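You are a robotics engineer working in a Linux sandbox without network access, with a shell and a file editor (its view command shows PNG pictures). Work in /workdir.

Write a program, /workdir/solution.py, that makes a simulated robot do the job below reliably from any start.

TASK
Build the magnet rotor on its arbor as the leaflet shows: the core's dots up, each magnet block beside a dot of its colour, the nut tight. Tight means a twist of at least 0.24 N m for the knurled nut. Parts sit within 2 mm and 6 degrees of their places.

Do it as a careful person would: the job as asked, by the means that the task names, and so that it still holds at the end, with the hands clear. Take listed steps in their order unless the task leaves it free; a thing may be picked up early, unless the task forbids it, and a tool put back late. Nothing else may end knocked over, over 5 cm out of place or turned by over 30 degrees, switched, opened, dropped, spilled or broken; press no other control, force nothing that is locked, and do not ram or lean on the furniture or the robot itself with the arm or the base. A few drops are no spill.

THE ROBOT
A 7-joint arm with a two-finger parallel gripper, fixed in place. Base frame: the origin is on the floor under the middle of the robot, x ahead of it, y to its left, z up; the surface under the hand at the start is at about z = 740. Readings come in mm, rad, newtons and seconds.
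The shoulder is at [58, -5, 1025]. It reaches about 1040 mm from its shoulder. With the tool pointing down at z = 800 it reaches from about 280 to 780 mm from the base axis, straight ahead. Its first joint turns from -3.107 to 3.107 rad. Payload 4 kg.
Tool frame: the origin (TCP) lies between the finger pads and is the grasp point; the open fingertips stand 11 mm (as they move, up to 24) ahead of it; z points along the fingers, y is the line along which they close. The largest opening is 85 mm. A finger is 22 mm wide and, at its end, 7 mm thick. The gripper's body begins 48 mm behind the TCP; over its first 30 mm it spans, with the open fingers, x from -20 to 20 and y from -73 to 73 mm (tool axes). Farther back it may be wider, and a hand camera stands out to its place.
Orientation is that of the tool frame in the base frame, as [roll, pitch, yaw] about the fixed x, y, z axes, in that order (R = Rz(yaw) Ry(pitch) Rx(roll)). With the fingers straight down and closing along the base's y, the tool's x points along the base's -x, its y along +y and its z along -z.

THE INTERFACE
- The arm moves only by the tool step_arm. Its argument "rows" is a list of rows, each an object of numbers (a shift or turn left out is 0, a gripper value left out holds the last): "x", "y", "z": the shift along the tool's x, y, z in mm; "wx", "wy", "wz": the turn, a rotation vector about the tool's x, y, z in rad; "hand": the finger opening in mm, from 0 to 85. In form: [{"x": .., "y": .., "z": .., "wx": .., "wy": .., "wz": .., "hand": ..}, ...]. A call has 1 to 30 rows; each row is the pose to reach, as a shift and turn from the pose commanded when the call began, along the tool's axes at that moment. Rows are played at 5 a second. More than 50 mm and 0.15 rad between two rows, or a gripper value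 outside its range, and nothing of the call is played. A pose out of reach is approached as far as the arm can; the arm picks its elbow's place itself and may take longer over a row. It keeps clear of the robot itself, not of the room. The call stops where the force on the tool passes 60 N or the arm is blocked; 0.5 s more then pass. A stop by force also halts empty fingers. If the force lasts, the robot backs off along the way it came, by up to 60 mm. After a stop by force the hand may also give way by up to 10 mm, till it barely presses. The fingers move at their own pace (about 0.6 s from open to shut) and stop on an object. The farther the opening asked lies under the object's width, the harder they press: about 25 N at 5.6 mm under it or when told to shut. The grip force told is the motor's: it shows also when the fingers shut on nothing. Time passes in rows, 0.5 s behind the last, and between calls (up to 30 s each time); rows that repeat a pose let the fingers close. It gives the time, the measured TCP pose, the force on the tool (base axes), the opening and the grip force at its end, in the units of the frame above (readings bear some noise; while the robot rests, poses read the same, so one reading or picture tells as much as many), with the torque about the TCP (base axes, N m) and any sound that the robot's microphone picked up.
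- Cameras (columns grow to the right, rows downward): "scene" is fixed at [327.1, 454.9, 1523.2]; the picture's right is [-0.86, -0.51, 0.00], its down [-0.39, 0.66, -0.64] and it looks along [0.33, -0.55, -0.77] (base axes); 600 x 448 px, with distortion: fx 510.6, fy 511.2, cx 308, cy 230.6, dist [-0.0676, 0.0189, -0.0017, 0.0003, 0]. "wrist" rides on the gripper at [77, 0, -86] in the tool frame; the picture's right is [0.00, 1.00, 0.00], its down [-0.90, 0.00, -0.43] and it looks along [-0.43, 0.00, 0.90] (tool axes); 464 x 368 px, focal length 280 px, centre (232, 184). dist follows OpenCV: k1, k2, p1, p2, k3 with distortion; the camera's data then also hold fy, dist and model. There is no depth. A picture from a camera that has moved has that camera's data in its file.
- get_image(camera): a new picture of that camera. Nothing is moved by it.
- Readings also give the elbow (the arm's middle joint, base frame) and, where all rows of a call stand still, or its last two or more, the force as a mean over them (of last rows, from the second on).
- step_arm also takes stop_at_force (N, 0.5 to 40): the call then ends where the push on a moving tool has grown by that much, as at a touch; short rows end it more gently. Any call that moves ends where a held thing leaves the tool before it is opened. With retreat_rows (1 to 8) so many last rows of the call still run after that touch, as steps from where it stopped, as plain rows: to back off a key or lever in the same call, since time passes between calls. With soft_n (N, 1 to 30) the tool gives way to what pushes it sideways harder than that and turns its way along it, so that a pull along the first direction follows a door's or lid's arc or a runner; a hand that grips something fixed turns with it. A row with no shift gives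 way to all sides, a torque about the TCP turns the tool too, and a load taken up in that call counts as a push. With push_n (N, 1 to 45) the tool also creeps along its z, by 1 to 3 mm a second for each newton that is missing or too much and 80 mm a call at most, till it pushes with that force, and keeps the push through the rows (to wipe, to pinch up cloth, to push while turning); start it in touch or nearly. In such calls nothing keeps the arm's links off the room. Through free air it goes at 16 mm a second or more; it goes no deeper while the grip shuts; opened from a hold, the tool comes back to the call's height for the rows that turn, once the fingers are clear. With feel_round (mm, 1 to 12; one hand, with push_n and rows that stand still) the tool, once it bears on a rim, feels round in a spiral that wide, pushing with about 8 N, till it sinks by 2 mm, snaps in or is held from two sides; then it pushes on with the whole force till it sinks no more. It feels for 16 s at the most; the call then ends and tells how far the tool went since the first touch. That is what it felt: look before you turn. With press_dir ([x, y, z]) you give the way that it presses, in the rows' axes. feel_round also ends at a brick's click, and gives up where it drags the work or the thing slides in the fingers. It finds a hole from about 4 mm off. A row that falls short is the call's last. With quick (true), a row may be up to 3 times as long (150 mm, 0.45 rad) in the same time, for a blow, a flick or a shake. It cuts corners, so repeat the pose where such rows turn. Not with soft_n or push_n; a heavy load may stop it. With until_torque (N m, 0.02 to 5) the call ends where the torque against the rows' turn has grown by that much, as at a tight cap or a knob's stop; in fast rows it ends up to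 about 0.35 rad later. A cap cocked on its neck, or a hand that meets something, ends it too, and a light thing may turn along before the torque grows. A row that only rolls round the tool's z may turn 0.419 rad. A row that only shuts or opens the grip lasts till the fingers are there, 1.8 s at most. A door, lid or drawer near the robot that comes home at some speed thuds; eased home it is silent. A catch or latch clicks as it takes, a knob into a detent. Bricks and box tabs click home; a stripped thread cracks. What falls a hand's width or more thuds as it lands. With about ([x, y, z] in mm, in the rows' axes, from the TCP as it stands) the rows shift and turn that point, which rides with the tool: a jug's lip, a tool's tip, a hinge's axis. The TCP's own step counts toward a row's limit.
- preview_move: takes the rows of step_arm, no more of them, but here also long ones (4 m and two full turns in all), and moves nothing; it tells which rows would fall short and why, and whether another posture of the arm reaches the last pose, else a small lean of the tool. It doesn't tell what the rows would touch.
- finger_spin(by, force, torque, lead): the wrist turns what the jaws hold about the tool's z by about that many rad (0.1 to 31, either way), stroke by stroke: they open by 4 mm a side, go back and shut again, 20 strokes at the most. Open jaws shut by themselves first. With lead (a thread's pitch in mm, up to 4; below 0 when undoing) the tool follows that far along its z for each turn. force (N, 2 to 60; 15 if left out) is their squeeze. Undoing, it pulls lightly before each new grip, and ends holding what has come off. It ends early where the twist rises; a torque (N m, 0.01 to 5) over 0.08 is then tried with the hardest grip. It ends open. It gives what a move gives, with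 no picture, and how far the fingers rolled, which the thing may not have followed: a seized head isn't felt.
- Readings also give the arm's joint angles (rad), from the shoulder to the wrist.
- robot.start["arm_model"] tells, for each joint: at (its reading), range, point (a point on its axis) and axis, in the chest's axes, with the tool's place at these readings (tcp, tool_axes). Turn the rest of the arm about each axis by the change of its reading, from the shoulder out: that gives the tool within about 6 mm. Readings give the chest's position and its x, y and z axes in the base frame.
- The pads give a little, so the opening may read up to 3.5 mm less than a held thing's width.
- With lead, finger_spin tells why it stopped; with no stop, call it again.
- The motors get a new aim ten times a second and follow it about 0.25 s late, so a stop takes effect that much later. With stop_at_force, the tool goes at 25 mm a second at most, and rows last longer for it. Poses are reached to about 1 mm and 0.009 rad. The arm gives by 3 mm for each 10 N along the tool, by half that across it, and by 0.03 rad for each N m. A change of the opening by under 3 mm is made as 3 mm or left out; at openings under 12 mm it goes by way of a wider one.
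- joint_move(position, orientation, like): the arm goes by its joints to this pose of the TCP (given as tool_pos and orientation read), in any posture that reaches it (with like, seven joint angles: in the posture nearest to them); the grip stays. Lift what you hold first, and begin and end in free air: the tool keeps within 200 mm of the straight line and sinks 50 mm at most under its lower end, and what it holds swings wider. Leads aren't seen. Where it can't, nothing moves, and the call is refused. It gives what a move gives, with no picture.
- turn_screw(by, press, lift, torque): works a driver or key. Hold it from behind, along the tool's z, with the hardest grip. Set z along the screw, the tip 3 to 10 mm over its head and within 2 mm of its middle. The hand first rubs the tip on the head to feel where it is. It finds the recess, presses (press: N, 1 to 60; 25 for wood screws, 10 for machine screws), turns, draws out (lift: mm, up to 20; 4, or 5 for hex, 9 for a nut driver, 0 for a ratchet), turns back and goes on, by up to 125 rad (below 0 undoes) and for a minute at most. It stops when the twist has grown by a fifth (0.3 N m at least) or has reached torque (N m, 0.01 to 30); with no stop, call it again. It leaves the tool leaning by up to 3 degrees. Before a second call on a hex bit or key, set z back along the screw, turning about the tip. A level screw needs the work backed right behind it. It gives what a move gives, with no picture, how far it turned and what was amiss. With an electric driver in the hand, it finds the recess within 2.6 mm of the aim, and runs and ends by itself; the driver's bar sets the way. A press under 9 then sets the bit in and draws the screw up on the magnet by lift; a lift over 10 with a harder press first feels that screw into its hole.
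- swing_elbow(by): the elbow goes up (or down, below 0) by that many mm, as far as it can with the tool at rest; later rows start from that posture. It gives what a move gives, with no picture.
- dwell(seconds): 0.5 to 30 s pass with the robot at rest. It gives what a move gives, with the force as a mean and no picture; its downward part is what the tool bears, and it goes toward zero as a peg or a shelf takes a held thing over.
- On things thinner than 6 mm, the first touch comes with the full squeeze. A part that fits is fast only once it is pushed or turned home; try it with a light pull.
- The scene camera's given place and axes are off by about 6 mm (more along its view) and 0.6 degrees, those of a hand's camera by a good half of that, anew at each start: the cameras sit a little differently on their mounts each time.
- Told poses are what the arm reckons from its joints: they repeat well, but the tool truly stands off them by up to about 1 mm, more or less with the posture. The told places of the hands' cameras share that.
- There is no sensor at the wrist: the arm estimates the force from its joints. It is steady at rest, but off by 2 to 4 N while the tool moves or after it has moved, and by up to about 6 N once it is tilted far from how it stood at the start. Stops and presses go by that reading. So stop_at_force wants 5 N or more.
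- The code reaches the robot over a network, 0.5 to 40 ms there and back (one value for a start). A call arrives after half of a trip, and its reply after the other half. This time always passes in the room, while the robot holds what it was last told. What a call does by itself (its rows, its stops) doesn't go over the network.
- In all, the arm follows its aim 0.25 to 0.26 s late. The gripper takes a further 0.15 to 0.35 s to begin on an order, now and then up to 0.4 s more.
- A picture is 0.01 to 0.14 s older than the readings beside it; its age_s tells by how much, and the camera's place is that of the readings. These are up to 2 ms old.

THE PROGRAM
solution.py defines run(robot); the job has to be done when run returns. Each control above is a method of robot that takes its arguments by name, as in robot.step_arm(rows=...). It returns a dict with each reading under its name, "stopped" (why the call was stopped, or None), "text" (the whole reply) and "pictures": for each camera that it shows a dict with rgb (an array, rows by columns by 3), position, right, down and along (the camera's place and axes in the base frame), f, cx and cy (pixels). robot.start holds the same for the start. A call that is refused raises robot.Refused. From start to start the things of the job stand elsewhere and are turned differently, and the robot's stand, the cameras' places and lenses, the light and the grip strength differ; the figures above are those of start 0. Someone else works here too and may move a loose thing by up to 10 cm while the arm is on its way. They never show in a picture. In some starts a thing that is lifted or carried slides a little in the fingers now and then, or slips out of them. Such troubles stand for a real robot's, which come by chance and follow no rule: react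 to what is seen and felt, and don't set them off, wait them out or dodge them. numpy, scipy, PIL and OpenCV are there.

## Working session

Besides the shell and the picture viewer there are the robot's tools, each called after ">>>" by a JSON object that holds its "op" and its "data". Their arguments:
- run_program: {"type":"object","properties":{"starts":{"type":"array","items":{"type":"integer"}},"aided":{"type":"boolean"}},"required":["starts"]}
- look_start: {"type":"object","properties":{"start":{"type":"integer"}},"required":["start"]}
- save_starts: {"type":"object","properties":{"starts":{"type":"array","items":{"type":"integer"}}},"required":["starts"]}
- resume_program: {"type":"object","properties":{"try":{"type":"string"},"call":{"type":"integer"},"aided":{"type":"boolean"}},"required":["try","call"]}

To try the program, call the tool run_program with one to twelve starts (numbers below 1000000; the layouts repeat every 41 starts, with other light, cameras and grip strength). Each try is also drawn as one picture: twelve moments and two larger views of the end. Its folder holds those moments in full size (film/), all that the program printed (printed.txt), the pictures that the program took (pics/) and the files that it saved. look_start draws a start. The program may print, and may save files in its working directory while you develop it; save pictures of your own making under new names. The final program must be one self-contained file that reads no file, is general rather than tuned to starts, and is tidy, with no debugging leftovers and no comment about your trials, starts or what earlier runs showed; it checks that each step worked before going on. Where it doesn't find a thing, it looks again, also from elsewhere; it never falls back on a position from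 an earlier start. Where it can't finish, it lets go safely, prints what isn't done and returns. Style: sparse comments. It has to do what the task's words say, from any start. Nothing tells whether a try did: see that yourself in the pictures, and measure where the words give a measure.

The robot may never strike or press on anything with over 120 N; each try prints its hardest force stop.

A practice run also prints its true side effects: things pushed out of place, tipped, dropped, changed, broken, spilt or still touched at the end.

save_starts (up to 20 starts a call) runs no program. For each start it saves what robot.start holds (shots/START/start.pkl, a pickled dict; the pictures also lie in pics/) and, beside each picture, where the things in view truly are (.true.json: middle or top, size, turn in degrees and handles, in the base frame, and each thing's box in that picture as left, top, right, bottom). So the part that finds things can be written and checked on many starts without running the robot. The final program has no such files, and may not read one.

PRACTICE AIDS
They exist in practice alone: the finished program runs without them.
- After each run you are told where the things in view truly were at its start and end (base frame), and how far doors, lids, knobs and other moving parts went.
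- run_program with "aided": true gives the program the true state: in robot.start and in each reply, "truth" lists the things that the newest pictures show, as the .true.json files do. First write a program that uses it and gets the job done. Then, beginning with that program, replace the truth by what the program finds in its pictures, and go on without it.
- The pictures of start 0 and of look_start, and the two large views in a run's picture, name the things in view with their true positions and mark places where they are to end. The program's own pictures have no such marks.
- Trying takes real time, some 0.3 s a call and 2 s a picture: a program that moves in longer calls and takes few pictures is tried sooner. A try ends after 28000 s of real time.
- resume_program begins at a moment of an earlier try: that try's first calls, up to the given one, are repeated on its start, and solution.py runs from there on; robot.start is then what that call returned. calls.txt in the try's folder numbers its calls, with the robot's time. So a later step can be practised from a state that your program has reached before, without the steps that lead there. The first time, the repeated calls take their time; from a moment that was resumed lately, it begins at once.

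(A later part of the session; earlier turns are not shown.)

View /workdir/pics/a.png

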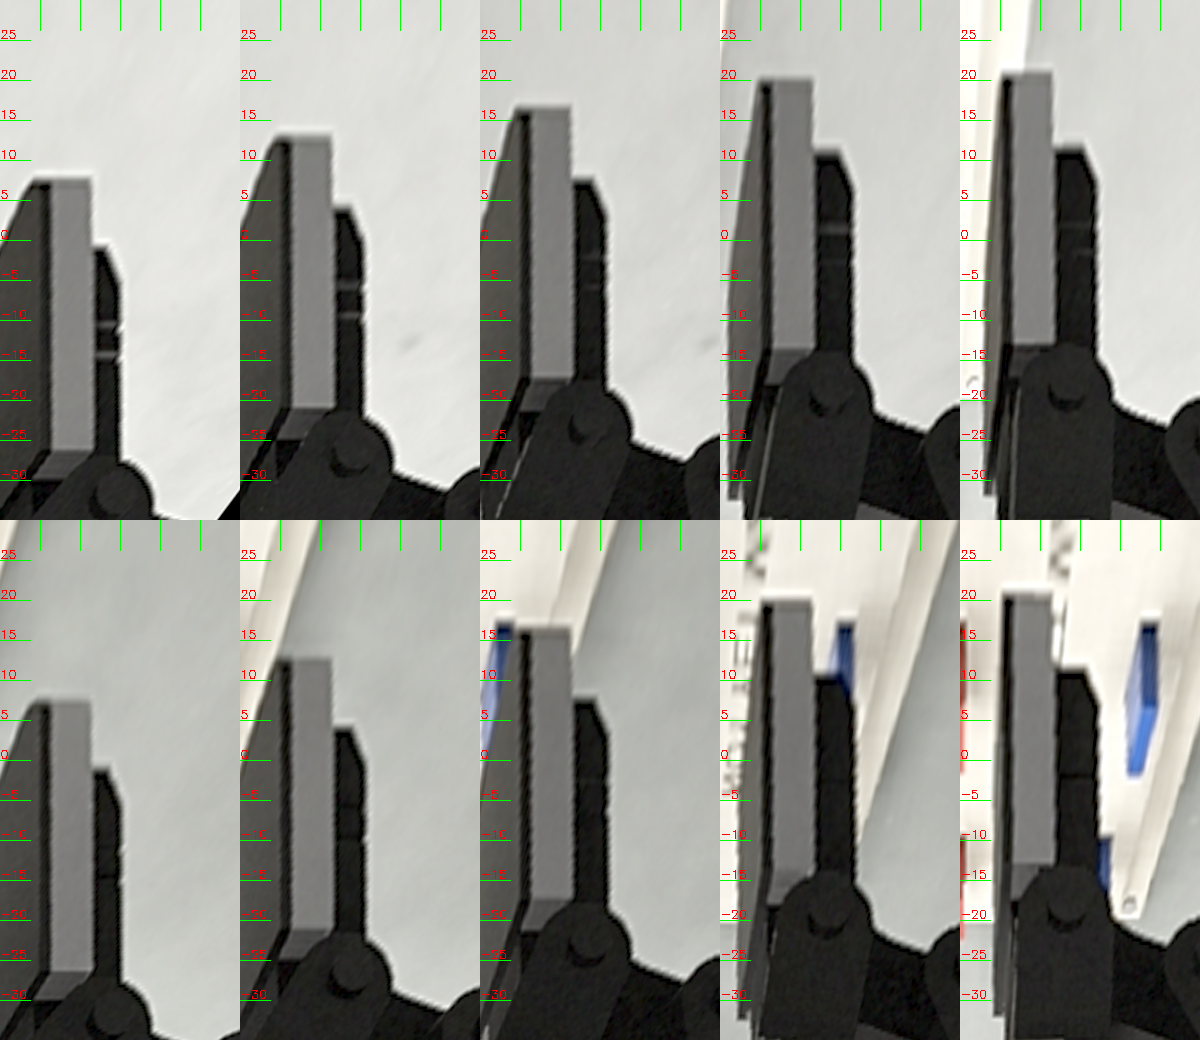

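```bash
cd /workdir; ls; ls src dev runs; wc -l src/*.py; cat src/a_geometry.py
```

```text
dev
pics
runs
shots
solution.py
src
start0
dev:
base.py
cal4.npy
ex1.py
ex2.py
ex3.py
ex4.py
ex5.py
ex6.py
fit1.py
fit2.py
geo.py
lib.py
mont.py
ov2.py
ov3.py
ov4.py
t_scene.py

runs:
003_start1
004_start0
005_start4
006_start4
007_start4
008_start4
009_start4

src:
a_geometry.py
b_vision.py
c_search.py
  121 src/a_geometry.py
  325 src/b_vision.py
  177 src/c_search.py
  623 total
"""Builds the magnet rotor: end ring, core, red blocks, blue blocks, end ring, nut."""
import itertools
from collections import namedtuple

import cv2
import numpy as np
from numpy.linalg import inv, norm
from scipy.ndimage import gaussian_filter1d
from scipy.spatial.transform import Rotation

# Lengths are in mm. A part's frame lies in its middle, z along its axis, x toward its keyway.
TABLE_GUESS = 740.0
RADIUS = {'ring': 28.0, 'core': 29.0, 'nut': 15.4}
HEIGHT = {'ring': 8.0, 'core': 30.0, 'nut': 12.0, 'red': 30.0, 'blue': 30.0}
BLOCK = np.array([2.5, 7.0, 15.0])
COLOURS = ('red', 'blue')
SLOT_RADIUS, DOT_RADIUS = 22.2, 15.4
SLOT_ANGLES = np.pi / 8 + np.pi / 4 * np.arange(8)
# Heights on the arbor, above the table.
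PLATE_TOP, SHOULDER, KEY_TOP, STUD_TOP = 10.0, 40.0, 82.0, 100.0
CORE_TOP = SHOULDER + HEIGHT['ring'] + HEIGHT['core']
TRAY_FLOOR, TRAY_TOP = 4.0, 14.0
# The leaflet faces its own +x; its origin is the middle of its front edge.
LEAFLET = np.array([[x, y, z] for x, z in ((0, 0), (-143, 265), (-193, 0)) for y in (-210, 210)], float)
NUT_PITCH, NUT_TORQUE = 1.0, 0.45

X, Y, Z = np.eye(3)


class Trouble(Exception):
    """A step did not work."""


def rotation(vector):
    return cv2.Rodrigues(np.asarray(vector, float))[0]


def rotation_vector(matrix):
    return Rotation.from_matrix(matrix[:3, :3]).as_rotvec()


def pose(position=(0, 0, 0), turn=(0, 0, 0)):
    result = np.eye(4)
    result[:3, :3] = turn if np.ndim(turn) == 2 else rotation(turn)
    result[:3, 3] = position
    return result


def upright(position, yaw=0.0):
    return pose(position, Z * yaw)


def shifted(frame, shift):
    return pose(frame[:3, 3] + shift, frame[:3, :3])


def nudged(frame, step, axes=np.eye(3)):
    """The frame shifted by step[:3] and turned about its origin by step[3:6], both along axes."""
    return pose(frame[:3, 3] + axes @ step[:3], rotation(axes @ step[3:6]) @ frame[:3, :3])


def apply(frame, points):
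    return np.asarray(points, float) @ np.swapaxes(frame[..., :3, :3], -1, -2) + (
        frame[:3, 3] if frame.ndim == 2 else frame[..., None, :3, 3])


def heading(vector):
    return float(np.arctan2(vector[1], vector[0]))


def yaw_of(frame):
    return heading(frame[:3, 0])


def tilt_of(frame):
    return float(np.arccos(np.clip(frame[2, 2], -1, 1)))


def apart(a, b):
    """The level distance between two frames."""
    return float(norm(a[:2, 3] - b[:2, 3]))


def wrap(angle):
    return (angle + np.pi) % (2 * np.pi) - np.pi


def unit(vectors):
    return vectors / np.maximum(norm(vectors, axis=-1, keepdims=True), 1e-9)


def spokes(angles):
    angles = np.asarray(angles, float)
    return np.stack([np.cos(angles), np.sin(angles), np.zeros_like(angles)], -1)


def around(count):
    return np.arange(count) * 2 * np.pi / count


def cylinder(radius, bottom, top):
    return np.concatenate([radius * spokes(around(16)) + Z * z for z in (bottom, top)])


def corners(*spans):
    return np.array(list(itertools.product(*spans)), float)


def hull_of(kind):
    if kind in COLOURS:
        return corners(*[(-h, h) for h in BLOCK])
    return cylinder(RADIUS[kind], -HEIGHT[kind] / 2, HEIGHT[kind] / 2)


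def slot_colour(slot):
    return COLOURS[slot % 2]


def fingertip(gap):
    """How far the fingertips stand ahead of the TCP at this opening."""
    return float(np.interp(gap, [14, 30, 42, 55, 70, 85], [24.2, 23.4, 22.1, 19.9, 16.3, 10.8]))
```

```bash
cd /workdir; cat src/b_vision.py
```

```text
# ---------------------------------------------------------------- pictures

GREY = np.array([1, 1, 1]) / 3
BRASS = np.array([1, 0.15, -0.95])
TINT = {'red': np.array([1, -0.5, -0.5]), 'blue': np.array([-0.8, -0.2, 1])}
ANY = np.zeros(3)


def sample(image, uv):
    flat = np.clip(uv, -1e4, 1e4).reshape(-1, 2).astype(np.float32)
    count = len(flat)
    flat = np.concatenate([flat, np.zeros((-count % 1024, 2), np.float32)]).reshape(-1, 1024, 2)
    values = cv2.remap(image, flat, None, cv2.INTER_LINEAR, borderMode=cv2.BORDER_REPLICATE)
    return values.reshape((-1,) + image.shape[2:])[:count].reshape(uv.shape[:-1] + image.shape[2:])


class View:
    """A white-balanced pinhole picture with its camera's pose and a mask of what is covered."""

    def __init__(self, picture):
        rgb = np.asarray(picture['rgb'], np.float32)
        self.f, self.centre = picture['f'], np.array([picture['cx'], picture['cy']], float)
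        if picture.get('dist') is not None:
            lens, ideal = [np.array([[self.f, 0, self.centre[0]], [0, fy, self.centre[1]], [0, 0, 1]])
                           for fy in (picture.get('fy', self.f), self.f)]
            maps = cv2.initUndistortRectifyMap(lens, np.asarray(picture['dist'], float), None, ideal,
                                               rgb.shape[1::-1], cv2.CV_32FC1)
            rgb = cv2.remap(rgb, *maps, cv2.INTER_LINEAR, borderMode=cv2.BORDER_REPLICATE)
        some = rgb[::4, ::4].reshape(-1, 3)
        plain = some[(some.min(1) > 60) & (some.max(1) < 250) & (np.ptp(some, axis=1) < 0.3 * some.max(1))]
        cast = np.median(plain / plain.mean(1, keepdims=True), 0) if len(plain) > 200 else np.ones(3)
        self.rgb = (rgb / cast).astype(np.float32)
        axes = np.column_stack([picture['right'], picture['down'], picture['along']])
        self.pose = pose(picture['position'], Rotation.from_matrix(axes).as_matrix())
        self.open = np.zeros(rgb.shape[:2], np.float32)
        self.open[3:-3, 3:-3] = 1
        self.frame = self.open.copy()
        self.tool = None

    def pixels(self, points):
        """Where points given in the camera's frame appear."""
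        return points[..., :2] / np.maximum(points[..., 2:], 1.0) * self.f + self.centre

    def project(self, points):
        return self.pixels(apply(inv(self.pose), points))

    def at_height(self, uv, z):
        ray = self.pose[:3, :3] @ np.append((uv - self.centre) / self.f, 1)
        return self.pose[:3, 3] + ray * (z - self.pose[2, 3]) / min(ray[2], -1e-3)

    def shape(self, points):
        """The mask of the convex body with these corners."""
        uv = np.clip(self.project(points), -5000, 5000).round().astype(np.int32)
        return cv2.fillConvexPoly(np.zeros(self.open.shape, np.uint8), cv2.convexHull(uv), 1)

    def cover(self, points, margin=2):
        self.open = self.open * (1 - cv2.dilate(self.shape(points), np.ones((2 * margin + 1,) * 2, np.uint8)))

    def sees(self, points):
        return sample(self.open, self.project(points)) > 0.99

    def from_above(self, centre, half, step):
        """The picture as it falls on the level plane through centre: colours, mask and points."""
        span = np.arange(-half, half + step / 2, step)
        points = centre + np.stack([*np.meshgrid(span, span), np.zeros((len(span),) * 2)], -1)
        uv = self.project(points)
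        return sample(self.rgb, uv), (sample(self.open, uv) > 0.99).astype(np.float32), points


# ---------------------------------------------------------------- outlines of the parts

# Points on edges, the edges' directions, the side on which a colour channel is higher, that channel.
Outline = namedtuple('Outline', 'points along rising channel')


def outline(points, along, rising, channel, keep=True):
    fields = [np.broadcast_to(np.asarray(field, float), np.shape(points))
              for field in (points, along, rising, channel)]
    keep = np.broadcast_to(keep, len(points))
    return Outline(*[field[keep] for field in fields])


def joined(outlines):
    return Outline(*map(np.concatenate, zip(*outlines)))


def placed(frame, edge):
    turn = frame[:3, :3].T
    return Outline(apply(frame, edge.points), edge.along @ turn, edge.rising @ turn, edge.channel)


def circle(centre, radius, angles, outward, channel, keep=True):
    radial = spokes(angles)
    return outline(centre + radius * radial, np.cross(Z, radial), outward * radial, channel, keep)


def line(start, end, count, rising, channel):
    return outline(np.linspace(start, end, count), unit(np.subtract(end, start)), rising, channel)


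def rectangle(half_x, half_y, counts, inset, outward, channel):
    sides = []
    for s in (1, -1):
        sides += [line([s * half_x, inset - half_y, 0], [s * half_x, half_y - inset, 0], counts[1],
                       outward * s * X, channel),
                  line([inset - half_x, s * half_y, 0], [half_x - inset, s * half_y, 0], counts[0],
                       outward * s * Y, channel)]
    return joined(sides)


def wall_shown(eye, radius, height, angles):
    """The apparent height of a cylinder's wall at these angles, as an angle; below 0 where it faces away."""
    sight = eye - radius * spokes(angles)
    return height * np.sum(sight * spokes(angles), 1) / np.sum(sight ** 2, 1)


def keyway(top, channel):
    return joined([line([8.2, s * 2.1, top], [9.4, s * 2.1, top], 4, s * Y, channel) for s in (1, -1)]
                  + [line([10.1, -1.2, top], [10.1, 1.2, top], 4, X, channel)])


def plain_ring_outline(eye):
    angles, radius = around(48), RADIUS['ring']
    wall = wall_shown(eye, radius, 8, angles)
    return joined([circle(4 * Z, radius, angles, -1, BRASS, (wall < 0.002) | (wall > 0.008)),
                   circle(-4 * Z, radius, angles, -1, BRASS, wall > 0.008),
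                   circle(4 * Z, 7.65, np.linspace(0.5, 2 * np.pi - 0.5, 22), 1, BRASS)])


def ring_outline(eye):
    return joined([plain_ring_outline(eye), keyway(4, BRASS)])


def core_face(eye, filled=()):
    angles = around(40)
    parts = [circle(15 * Z, RADIUS['core'], angles, -1, GREY, wall_shown(eye, 29, 30, angles) > 0.02)]
    for slot, angle in enumerate(SLOT_ANGLES):
        parts.append(circle(15 * Z + DOT_RADIUS * spokes(angle), 2.5, around(8), -1, TINT[slot_colour(slot)]))
        if slot not in filled:
            parts.append(placed(upright(15 * Z + SLOT_RADIUS * spokes(angle), angle),
                                rectangle(2.62, 7.12, (3, 6), 1.1, 1, GREY)))
    return joined(parts)


def core_outline(eye):
    return joined([core_face(eye), keyway(15, GREY),
                   circle(15 * Z, 7.95, np.linspace(0.5, 2 * np.pi - 0.5, 18), 1, GREY)])


def nut_outline(eye):
    angles, radius = around(40), RADIUS['nut']
    wall, bore = wall_shown(eye, radius, 12, angles), wall_shown(eye, 6.6, 12, angles)
    return joined([circle(6 * Z, radius, angles, 1, GREY, wall < 0),
                   circle(-6 * Z, radius, angles, 1, GREY, wall > 0),
                   circle(6 * Z, radius - 0.3, angles, -1, GREY, wall > 0.02),
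                   circle(6 * Z, 6.6, angles[::2], 1, GREY, bore[::2] < 0),
                   circle(6 * Z, 6.6, angles[::2], 1, ANY, bore[::2] > 0)])


def block_outline(eye, colour, lowest=-BLOCK[2]):
    """A block's silhouette and its top's near edges, as far as they lie above the height lowest."""
    rounding, parts = 0.4, []
    for axis in range(3):
        along, first, second = np.roll(np.eye(3), -axis, 0)
        for s, t in itertools.product((1, -1), repeat=2):
            faces = np.array([s * first, t * second])
            middle = faces.sum(0) * (BLOCK - rounding)
            shown = faces @ (eye - middle) > 0
            half = BLOCK[axis] - 1.3
            points = middle + np.linspace(-half, half, int(half) + 2)[:, None] * along
            outward = unit(np.cross(along, eye - middle))
            outward *= np.sign(outward @ faces.sum(0))
            if shown.sum() == 1:
                parts.append(outline(points + rounding * outward, along, -outward, TINT[colour]))
            elif shown.all() and (faces @ unit(eye - middle)).min() > 0.2:
                parts.append(outline(points + rounding * unit(faces.sum(0)), along, outward, ANY))
    edge = joined(parts)
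    return outline(*edge, edge.points[:, 2] > lowest - 0.5)


def plate_outline(eye):
    """The arbor's base plate and its four washers; the origin is on the table."""
    parts = []
    for angle in around(4):
        side = upright((0, 0, 0), angle)
        seen_from = apply(inv(side), eye)
        if seen_from[0] < 52:
            parts.append(placed(side, line([54.75, -46, PLATE_TOP], [54.75, 46, PLATE_TOP], 14, X, GREY)))
        washer = np.array([45.85, 45.85, PLATE_TOP + 1.5])
        across = np.abs(spokes(around(20)) @ unit(seen_from - washer)) < 0.3
        parts.append(placed(side, circle(washer, 5.95, around(20), -1, GREY, across)))
    return joined(parts)


def pad_outline(gap):
    """The light strips on the sides of the wide open finger pads, in the tool's frame."""
    parts = []
    for s in (1, -1):
        inner, outer = s * (gap / 2 + 1.3), s * (gap / 2 + 6.6)
        parts += [line([11, inner, -24], [11, inner, 5], 14, s * Y, GREY),
                  line([11, outer, -23], [11, outer, -4], 10, -s * Y, GREY),
                  line([11, inner + 1.2 * s, -26.3], [11, outer - 1.2 * s, -26.3], 6, Z, GREY),
                  line([11, inner + s, 7.5], [11, outer - s, 7.5], 6, Z, ANY)]
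    return joined(parts)


def leaflet_outline(eye):
    a, b, c, d = LEAFLET[:4]
    return joined([line(p + 0.06 * (q - p), q + 0.06 * (p - q), 12, unit(inward), GREY)
                   for p, q, inward in ((a, b, c - a), (c, d, a - c), (a, c, Y), (b, d, -Y))])


def outline_for(kind):
    if kind in COLOURS:
        return lambda eye: block_outline(eye, kind)
    return {'ring': ring_outline, 'core': core_outline, 'nut': nut_outline}[kind]


# ---------------------------------------------------------------- fitting outlines to pictures

def edge_pixels(view, frame, edge):
    """Pixels and rising normals of an outline; frame (one or many) is its pose in the camera's frame."""
    uv = view.pixels(apply(frame, edge.points))
    along = unit(view.pixels(apply(frame, edge.points + 0.2 * edge.along)) - uv)
    normal = np.stack([along[..., 1], -along[..., 0]], -1)
    side = np.sum(normal * (view.pixels(apply(frame, edge.points + 0.2 * edge.rising)) - uv), -1, keepdims=True)
    return uv, np.where(side < 0, -normal, normal)


def rise(change, channel):
    return np.where(channel.any(-1), np.sum(change * channel, -1), norm(change, axis=-1) * 0.58)


def edge_scores(view, frames, edge, width=1.2, full=20.0, held=False):
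    """For each pose, how well the picture shows the outline there, from -1 to 1."""
    uv, normal = edge_pixels(view, inv(view.pose) @ np.asarray(frames), edge)
    image = cv2.GaussianBlur(view.rgb, (0, 0), max(0.3, width / 2))
    step = rise(sample(image, uv + width * normal) - sample(image, uv - width * normal), edge.channel)
    seen = sample(view.frame if held else view.open, uv) > 0.99
    return np.sum(np.tanh(step / full) * seen, -1) / np.maximum(seen.sum(-1), 0.6 * len(edge.points))


def best_pose(view, frames, make_outline, **options):
    frames = np.asarray(frames)
    edge = make_outline(apply(inv(frames[len(frames) // 2]), view.pose[:3, 3]))
    scores = edge_scores(view, frames, edge, **options)
    return frames[scores.argmax()], scores.max()


def find_edges(view, frame, edge, reach, held):
    """Searches across an outline for the picture's edges: their pixels, normals and weights."""
    uv, normal = edge_pixels(view, frame, edge)
    steps = np.arange(-reach - 1.5, reach + 1.6, 0.5)
    along = normal[:, None, ::-1] * [1, -1]
    track = uv[:, None] + steps[:, None] * normal[:, None]
    profile = sum(sample(view.rgb, track + side * along) for side in (-0.6, 0, 0.6)) / 3
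    slope = rise(2 * gaussian_filter1d(profile, 1.1, axis=1, order=1), edge.channel[:, None])
    middle, before, after = slope[:, 1:-1], slope[:, :-2], slope[:, 2:]
    peaks = (middle >= before) & (middle > after) & (np.abs(steps[1:-1]) <= reach + 0.5)
    merit = np.where(peaks, middle, 0) * np.exp(-0.5 * (steps[1:-1] / reach) ** 2)
    row, k = np.arange(len(uv)), merit.argmax(1)
    a, b, c = before[row, k], middle[row, k], after[row, k]
    offset = steps[k + 1] + 0.25 * (a - c) / np.minimum(a - 2 * b + c, -1e-6)
    weight = np.clip((b - 1.5) / 8, 0, 1) * peaks[row, k]
    seen = sample(view.frame if held else view.open, uv) > 0.99
    return (uv + np.clip(offset, -reach - 1, reach + 1)[:, None] * normal)[seen], normal[seen], weight[seen], seen


def adjust(sightings, spread, reaches, start=None):
    """Finds the numbers x, about 0 within spread, that lay the outlines best on the pictures.

    sightings(x) lists (view, pose in the camera's frame, outline maker, held). Returns x and,
    for each sighting, the share of its outline that the picture confirms.
    """
    spread = np.append(spread, 0.2)
    x = np.zeros(len(spread)) if start is None else np.append(start, 0)
    for reach in reaches:
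        marks = []
        for view, frame, make_outline, held in sightings(x[:-1]):
            edge = make_outline(inv(frame)[:3, 3])
            uv, normal, weight, seen = find_edges(view, frame, edge, reach, held)
            marks.append((edge.points[seen], uv, normal, weight))

        def misses(values):
            # The last number is how far blur moves every edge toward its dark side.
            return np.concatenate([np.sum((view.pixels(apply(frame, points)) - uv) * normal, 1) - values[-1]
                                   for (view, frame, _, _), (points, uv, normal, _)
                                   in zip(sightings(values[:-1]), marks)])

        weights = np.concatenate([mark[3] for mark in marks])
        miss = misses(x)
        slopes = np.column_stack([(misses(x + step) - miss) * 100 for step in np.diag(spread / 100)])
        change = np.zeros(len(x))
        for tolerance in np.array([1, 0.5, 0.3, 0.2, 0.2]) * reach:
            trust = weights / (1 + ((miss + slopes @ change) / tolerance) ** 2) / 0.4 ** 2
            change = np.linalg.solve(slopes.T @ (trust[:, None] * slopes) + np.eye(len(x)),
                                     -slopes.T @ (trust * miss) - x / spread)
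        x = x + change * spread
    good = np.split((np.abs(misses(x)) < 0.7) & (weights > 0.1), np.cumsum([len(mark[3]) for mark in marks])[:-1])
    return x[:-1], [share.sum() / max(len(share), 16) for share in good]


def fit(view, frame, make_outline, spread, reaches=(4, 2.5, 1.5, 1.5), axes=np.eye(3), held=False, start=None):
    """Refines one pose; gives it and the confirmed share of its outline."""
    to_camera = inv(view.pose)
    if start is not None:
        start = np.r_[axes.T @ (start[:3, 3] - frame[:3, 3]), axes.T @ rotation_vector(start @ inv(frame))]
    step, shares = adjust(lambda x: [(view, to_camera @ nudged(frame, x, axes), make_outline, held)],
                          np.maximum(spread, 1e-4), reaches, start)
    return nudged(frame, step, axes), shares[0]


def poses_near(frame, xs=(0,), ys=(0,), zs=(0,), yaws=(0,)):
    turned = np.array([nudged(frame, np.r_[0, 0, 0, 0, 0, yaw]) for yaw in yaws])
    shifts = corners(xs, ys, zs)
    frames = np.repeat(turned[None], len(shifts), 0)
    frames[..., :3, 3] += shifts[:, None]
    return frames.reshape(-1, 4, 4)


def both_ways(limit, step):
    count = int(round(limit / step))
    return np.arange(-count, count + 1) * step
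```

```bash
cd /workdir; cat src/c_search.py; cat dev/lib.py; cat dev/t_scene.py; cat dev/base.py; cat dev/mont.py
```

```text
# ---------------------------------------------------------------- finding things

Sighting = namedtuple('Sighting', 'kind pose score')


def band(step, inner, outer, size=None):
    span = both_ways(size or outer, step)
    x, y = np.meshgrid(span, span)
    return ((np.hypot(x, y) >= inner) & (np.hypot(x, y) <= outer)).astype(np.float32), np.arctan2(y, x)


def band_mean(image, valid, step, inner, outer):
    """The mean of image in a ring round each pixel, and the share of that ring that is in view."""
    kernel = band(step, inner, outer)[0]
    seen = cv2.filter2D(valid, -1, kernel / kernel.sum())
    return cv2.filter2D(image * valid, -1, kernel / kernel.sum()) / np.maximum(seen, 0.05), seen


def peaks_of(score, least, distance, most=6):
    score = np.nan_to_num(score).astype(np.float32)
    found = []
    while len(found) < most and score.max() > least:
        row, column = np.unravel_index(score.argmax(), score.shape)
        found.append((row, column, float(score[row, column])))
        cv2.circle(score, (int(column), int(row)), int(distance), -1, -1)
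    return found


def share_of(rgb, channel):
    return (rgb @ channel / (rgb.max(-1) + 12)).astype(np.float32)


def log_grey(rgb):
    return np.log(rgb.mean(-1) + 10).astype(np.float32)


def ring_map(rgb, valid, step):
    red, green, blue = np.moveaxis(rgb, -1, 0)
    brass = np.clip((np.minimum(red, 1.6 * green) - blue) / (red + 12) / 0.35, 0, 1)
    inside, seen = band_mean(brass, valid, step, 11, 25)
    return (inside - band_mean(brass, valid, step, 32, 40)[0]
            - 0.25 * band_mean(brass, valid, step, 0, 5)[0]) * (seen > 0.55), None


def core_map(rgb, valid, step):
    """The strength and turn of the pattern of alternating red and blue dots."""
    tint = share_of(rgb, np.array([1, 0, -1]))
    tint = (tint - band_mean(tint, valid, step, 0, 20)[0]) * valid
    kernel, angle = band(step, 12, 19)
    kernel /= kernel.sum()
    wave = sum(part * cv2.filter2D(tint, -1, (kernel * f(4 * angle)).astype(np.float32))
               for part, f in ((1, np.cos), (1j, np.sin)))
    power = np.sqrt(np.maximum(cv2.filter2D(tint ** 2, -1, kernel), 0))
    return 2 * np.abs(wave) / (power + 0.02), np.angle(wave) / 4 - SLOT_ANGLES[0]


def dark_map(rgb, valid, step, inside, outside):
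    grey = log_grey(rgb)
    dark, seen = band_mean(grey, valid, step, *inside)
    light, seen_around = band_mean(grey, valid, step, *outside)
    uneven = np.sqrt(np.maximum(band_mean(grey ** 2, valid, step, *outside)[0] - light ** 2, 0))
    coloured = band_mean((np.ptp(rgb, axis=-1) / (rgb.max(-1) + 30)).astype(np.float32), valid, step, *inside)[0]
    return (np.minimum(light - dark, 1.6) - uneven - 2 * np.maximum(coloured - 0.15, 0)) * (
        (seen > 0.7) & (seen_around > 0.4))


def nut_map(rgb, valid, step):
    return dark_map(rgb, valid, step, (0, 14), (23, 30)), None


def spot_parts(view, kind, centre, half=450.0, step=1.5):
    """Places where a ring, core or nut seems to stand at the level of centre."""
    finder, least, level = {'ring': (ring_map, 0.45, 7), 'core': (core_map, 0.7, 30), 'nut': (nut_map, 0.45, 7)}[kind]
    rgb, valid, points = view.from_above(centre + Z * level, half, step)
    score, turn = finder(rgb, valid, step)
    return [Sighting(kind, upright(points[row, column] + Z * (HEIGHT[kind] / 2 - level),
                                   0 if turn is None else turn[row, column]), value)
            for row, column, value in peaks_of(score, least, 40 / step)]


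def colour_mask(view, colour):
    red, green, blue = np.moveaxis(view.rgb, -1, 0)
    if colour == 'red':
        return (red - np.maximum(green, blue) > 0.33 * red + 6) & (green - blue < 0.25 * (red - blue))
    return blue - np.maximum(red, 0.9 * green) > 0.25 * blue + 6


def spot_blocks(view, colour, z):
    """Patches of this colour that have about a block's size, as places at height z."""
    mask = (colour_mask(view, colour) * view.open).astype(np.uint8)
    _, _, stats, middles = cv2.connectedComponentsWithStats(mask)
    found = []
    for area, uv in zip(stats[1:, cv2.CC_STAT_AREA], middles[1:]):
        point = view.at_height(uv, z)
        size = area * (norm(point - view.pose[:3, 3]) / view.f) ** 2
        if area >= 6 and 45 < size < 1100 and norm(point[:2]) < 1100:
            found.append(Sighting(colour, upright(point), size))
    return found


def spot_plates(view, table):
    """Likely poses of the arbor's plate, up to quarter turns, the best first."""
    step = 4.0
    rgb, valid, points = view.from_above(np.array([0, 0, table + PLATE_TOP]), 1000, step)
    score = dark_map(rgb, valid, step, (0, 52), (80, 96)) * (np.abs(norm(points[..., :2], axis=-1) - 600) < 330)
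    found = []
    for row, column, _ in peaks_of(score, 0.05, 70 / step, 8):
        frame = upright(points[row, column] - Z * PLATE_TOP)
        scale = view.f / norm(view.pose[:3, 3] - frame[:3, 3])
        frame, _ = best_pose(view, poses_near(frame, both_ways(24, 3), both_ways(24, 3), yaws=both_ways(0.78, 0.078)),
                             plate_outline, width=max(1.5, 3 * scale), full=40)
        frame, _ = fit(view, frame, plate_outline, [5, 5, 5, 0, 0, 0.1], (2 + 4 * scale, 3, 2, 1.5))
        found.append(Sighting('plate', frame, best_pose(view, [frame], plate_outline, width=1.5, full=30)[1]))
    return sorted((s for s in found if s.score > 0.55), key=lambda s: -s.score)


def spot_leaflet(view, centre):
    """The pose of the leaflet near centre and how well its white face shows there."""
    light = cv2.morphologyEx(np.log(view.rgb.min(-1) + 10), cv2.MORPH_CLOSE, np.ones((9, 9), np.uint8))
    light = cv2.GaussianBlur(light, (0, 0), 2)
    edge = leaflet_outline(None)
    points = np.stack([edge.points[::2] + side * 16 * edge.rising[::2] for side in (1, -1)])

    def best_of(frames):
        frames = frames[np.sum(frames[:, :3, :3] @ [0.88, 0, 0.47] * (view.pose[:3, 3] - frames[:, :3, 3]), 1) > 0]
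        inside, outside = [view.pixels(apply(inv(view.pose) @ frames, side)) for side in points]
        seen = sample(view.frame, inside) * sample(view.frame, outside)
        score = np.mean(seen * np.tanh((sample(light, inside) - sample(light, outside)) / 0.2), 1)
        return frames[score.argmax()], score.max()

    coarse = [best_of(poses_near(upright(centre), both_ways(500, 20), both_ways(500, 20), yaws=yaws))
              for yaws in around(48).reshape(6, 8).T]
    frame, score = max((best_of(poses_near(frame, both_ways(20, 5), both_ways(20, 5), yaws=both_ways(0.1, 0.02)))
                        for frame, _ in coarse), key=lambda found: found[1])
    return fit(view, frame, leaflet_outline, [15, 15, 4, 0, 0, 0.05], (6, 4, 3, 2))[0], score


def key_direction(views, plate):
    """The quarter turn of the plate toward which the brass key and the label face."""
    votes = []
    for angle in around(4):
        side = plate @ upright((0, 0, 0), angle)
        key = apply(side, np.linspace([9.3, 0, SHOULDER + 10], [9.3, 0, KEY_TOP - 2], 20))
        label = apply(side, corners(np.linspace(38, 46, 5), np.linspace(-26, 26, 40), [PLATE_TOP]))
        brass, white = [0.0], [0.0]
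        for view in views:
            if apply(inv(side), view.pose[:3, 3])[0] > -20:
                brass.append(np.mean(share_of(sample(view.rgb, view.project(key)), TINT['blue']) * -view.sees(key).astype(float)))
                if view.sees(label).all():
                    white.append(np.std(log_grey(sample(view.rgb, view.project(label)))))
        votes.append(max(brass) + max(white))
    return plate @ upright((0, 0, 0), around(4)[int(np.argmax(votes))])


def turn_to_keyway(view, kind, frame, held=False):
    """The part's pose turned so that x points to the keyway."""
    turns, channel = (around(240), BRASS) if kind == 'ring' else (around(4), GREY)
    frames = np.array([frame @ upright((0, 0, 0), turn) for turn in turns])
    top = HEIGHT[kind] / 2
    notch, solid = corners((8.3, 9.0), (-1.2, 0, 1.2), [top]), corners((8.3, 9.0), (-3.6, 3.6), [top])
    notch, solid = [(sample(view.rgb, view.pixels(apply(inv(view.pose) @ frames, points))) @ channel).mean(1)
                    for points in (notch, solid)]
    scores = edge_scores(view, frames, keyway(top, channel), 1.0, 60, held) + (solid - notch) / (solid.mean() + 10)
    return frames[scores.argmax()]


def measure_part(view, kind, guess):
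    """The exact pose of a ring, core or nut that stands about at guess, or None."""
    shape = {'ring': plain_ring_outline, 'core': core_face, 'nut': nut_outline}[kind]
    frame, _ = best_pose(view, poses_near(guess, both_ways(5, 1), both_ways(5, 1)), shape, width=2)
    frame, share = fit(view, frame, shape, [3, 3, 0.5, 0.003, 0.003, 0.1 * (kind == 'core')])
    if kind != 'nut':
        frame, share = fit(view, turn_to_keyway(view, kind, frame), outline_for(kind),
                           [1, 1, 0.5, 0.003, 0.003, 0.05], (2, 1.5, 1.5))
    return frame if share > 0.55 else None
import glob,pickle,json,sys,time
src=''.join(open(f).read() for f in sorted(glob.glob('/workdir/src/*.py')))
exec(compile(src,'sol','exec'))
np.set_printoptions(suppress=True,precision=2,linewidth=170)
def shot(s,cam='scene'):
    d=pickle.load(open(f'/workdir/shots/{s}/start.pkl','rb'))
    return View(d['pictures'][cam]),json.load(open(f'/workdir/shots/{s}/pics/000_{cam}.true.json'))['things'],d
from lib import *
ims=[]; res={}
for s in range(40):
    v,T,d=shot(s); t0=time.time()
    m=[t for t in T if t['name']=='magnet block']; yaw=np.radians(m[0]['yaw'])
    A=np.mean([t['centre'] for t in m],0)+rotation(Z*yaw)@[10,-199.5,0]; A[2]=740
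    P=spot_plates(v,740); t1=time.time()
    L,sc=spot_leaflet(v,P[0].pose[:3,3]); t2=time.time()
    off=A-P[0].pose[:3,3]
    Ls=shifted(L,off); res[s]=(A,yaw,Ls)
    v.cover(apply(L,LEAFLET),4); v.cover(apply(P[0].pose,np.r_[corners((-58,58),(-58,58),(0,10))]));v.cover(apply(P[0].pose,cylinder(24,0,100)))
    o=[]
    for kind,name in (('ring','end ring'),('core','rotor core'),('nut','knurled nut')):
        tr=np.array([t['centre'] for t in T if t['name']==name])
        f=spot_parts(v,kind,P[0].pose[:3,3],600)
        o.append(kind+':'+','.join(f"{x.score:.2f}"+('' if norm(tr-x.pose[:3,3]-off,axis=1).min()<15 else 'X') for x in f))
    print(s,[round(p.score,2) for p in P],off.round(0),'leaf',round(sc,2),apply(inv(upright(A,yaw)),Ls[:3,3]).round(0),round(np.degrees(wrap(yaw_of(L)-yaw-np.pi))),*o,f'{t1-t0:.1f} {t2-t1:.1f} {time.time()-t2:.1f}')
    im=np.ascontiguousarray(v.rgb[:,:,::-1].clip(0,255).astype(np.uint8))
    cv2.polylines(im,[v.project(apply(L,LEAFLET[[0,1,3,2]])).round().astype(np.int32)],True,(0,0,255),2)
    ims.append(cv2.resize(im,(230,172),interpolation=cv2.INTER_AREA))
cv2.imwrite('/workdir/pics/a.png',np.vstack([np.hstack(ims[k:k+8]) for k in range(0,40,8)]))
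pickle.dump(res,open('/workdir/dev/layouts.pkl','wb'))
import numpy as np, cv2, json, pickle
from scipy.spatial.transform import Rotation as Rot

def down(yaw, pitch=0.0):
    c, s = np.cos(yaw), np.sin(yaw)
    return np.array([[-c, -s, 0], [-s, c, 0], [0, 0, -1.0]]) @ Rot.from_rotvec([0, pitch, 0]).as_matrix()

class Arm:
    def __init__(self, robot):
        self.r = robot
        self.last = robot.start
    def meas(self):
        return np.array(self.last['tool_pos'], float), Rot.from_euler('xyz', self.last['orientation']).as_matrix()
    def go(self, p=None, R=None, hand=None, step=45, turn=0.14, hold=1, **kw):
        p0, R0 = self.meas()
        p = p0 if p is None else np.array(p, float)
        R = R0 if R is None else R
        d = R0.T @ (p - p0)
        w = Rot.from_matrix(R0.T @ R).as_rotvec()
        n = max(1, int(np.ceil(max(np.linalg.norm(d) / step, np.linalg.norm(w) / turn))))
        if n > 29:
            self.go((p + p0) / 2, R0 @ Rot.from_rotvec(w / 2).as_matrix(), hand, step, turn, 0, **kw)
            return self.go(p, R, hand, step, turn, hold, **kw)
        rows = []
        for i in list(range(1, n + 1)) + [n] * hold:
            a = i / n
            row = dict(zip(('x', 'y', 'z', 'wx', 'wy', 'wz'), map(float, np.r_[d * a, w * a])))
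            if hand is not None: row['hand'] = hand
            rows.append(row)
        self.last = self.r.step_arm(rows=rows[:30], **kw)
        if self.last['stopped']:
            print('STOP', self.last['stopped'])
        return self.last
    def rel(self, rows, **kw):
        self.last = self.r.step_arm(rows=rows, **kw)
        return self.last
    def show(self, tag=''):
        o = self.last
        print(tag, o['tool_pos'], o['orientation'], 'F', o['wrist_force'], o['moment'], 'gap', o['finger_gap'], o['grip_force'], o['stopped'] or '')
    def pic(self, name, cam='wrist'):
        o = self.r.get_image(camera=cam)
        pc = o['pictures'][cam]
        pickle.dump(dict(pic=pc, tool_pos=self.last['tool_pos'], orientation=self.last['orientation'], gap=self.last['finger_gap'], truth=o.get('truth'), q=self.last['joint angles'], o={k: v for k, v in o.items() if k not in ('pictures', 'truth')}), open(name + '.pkl', 'wb'))
        return pc

def Rt(th, pitch=0.0):
    return down(th + np.pi, pitch)
def tip(gap):
    return float(np.interp(gap, [0, 14, 30, 55, 70, 85], [24, 24, 23.5, 20, 16.5, 11]))
import sys,pickle,numpy as np,cv2
def mont(files,out,scale=2,cols=2,crop=None):
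    ims=[]
    for f in files:
        im=pickle.load(open(f,'rb'))['pic']['rgb'][:,:,::-1] if f.endswith('pkl') else cv2.imread(f)
        if crop: im=im[crop[1]:crop[3],crop[0]:crop[2]]
        im=cv2.resize(np.ascontiguousarray(im),None,fx=scale,fy=scale,interpolation=cv2.INTER_CUBIC)
        cv2.putText(im,f.split('/')[-1],(3,14),0,0.5,(0,255,255),1)
        ims.append(im)
    h=max(i.shape[0] for i in ims);w=max(i.shape[1] for i in ims)
    rows=(len(ims)+cols-1)//cols
    W=np.zeros((rows*h,cols*w,3),np.uint8)
    for k,i in enumerate(ims): W[(k//cols)*h:(k//cols)*h+i.shape[0],(k%cols)*w:(k%cols)*w+i.shape[1]]=i
    cv2.imwrite(out,W)
if __name__=='__main__':
    crop=None if sys.argv[4]=='-' else [int(v) for v in sys.argv[4].split(',')]
    mont(sys.argv[5:],sys.argv[1],float(sys.argv[2]),int(sys.argv[3]),crop)
```

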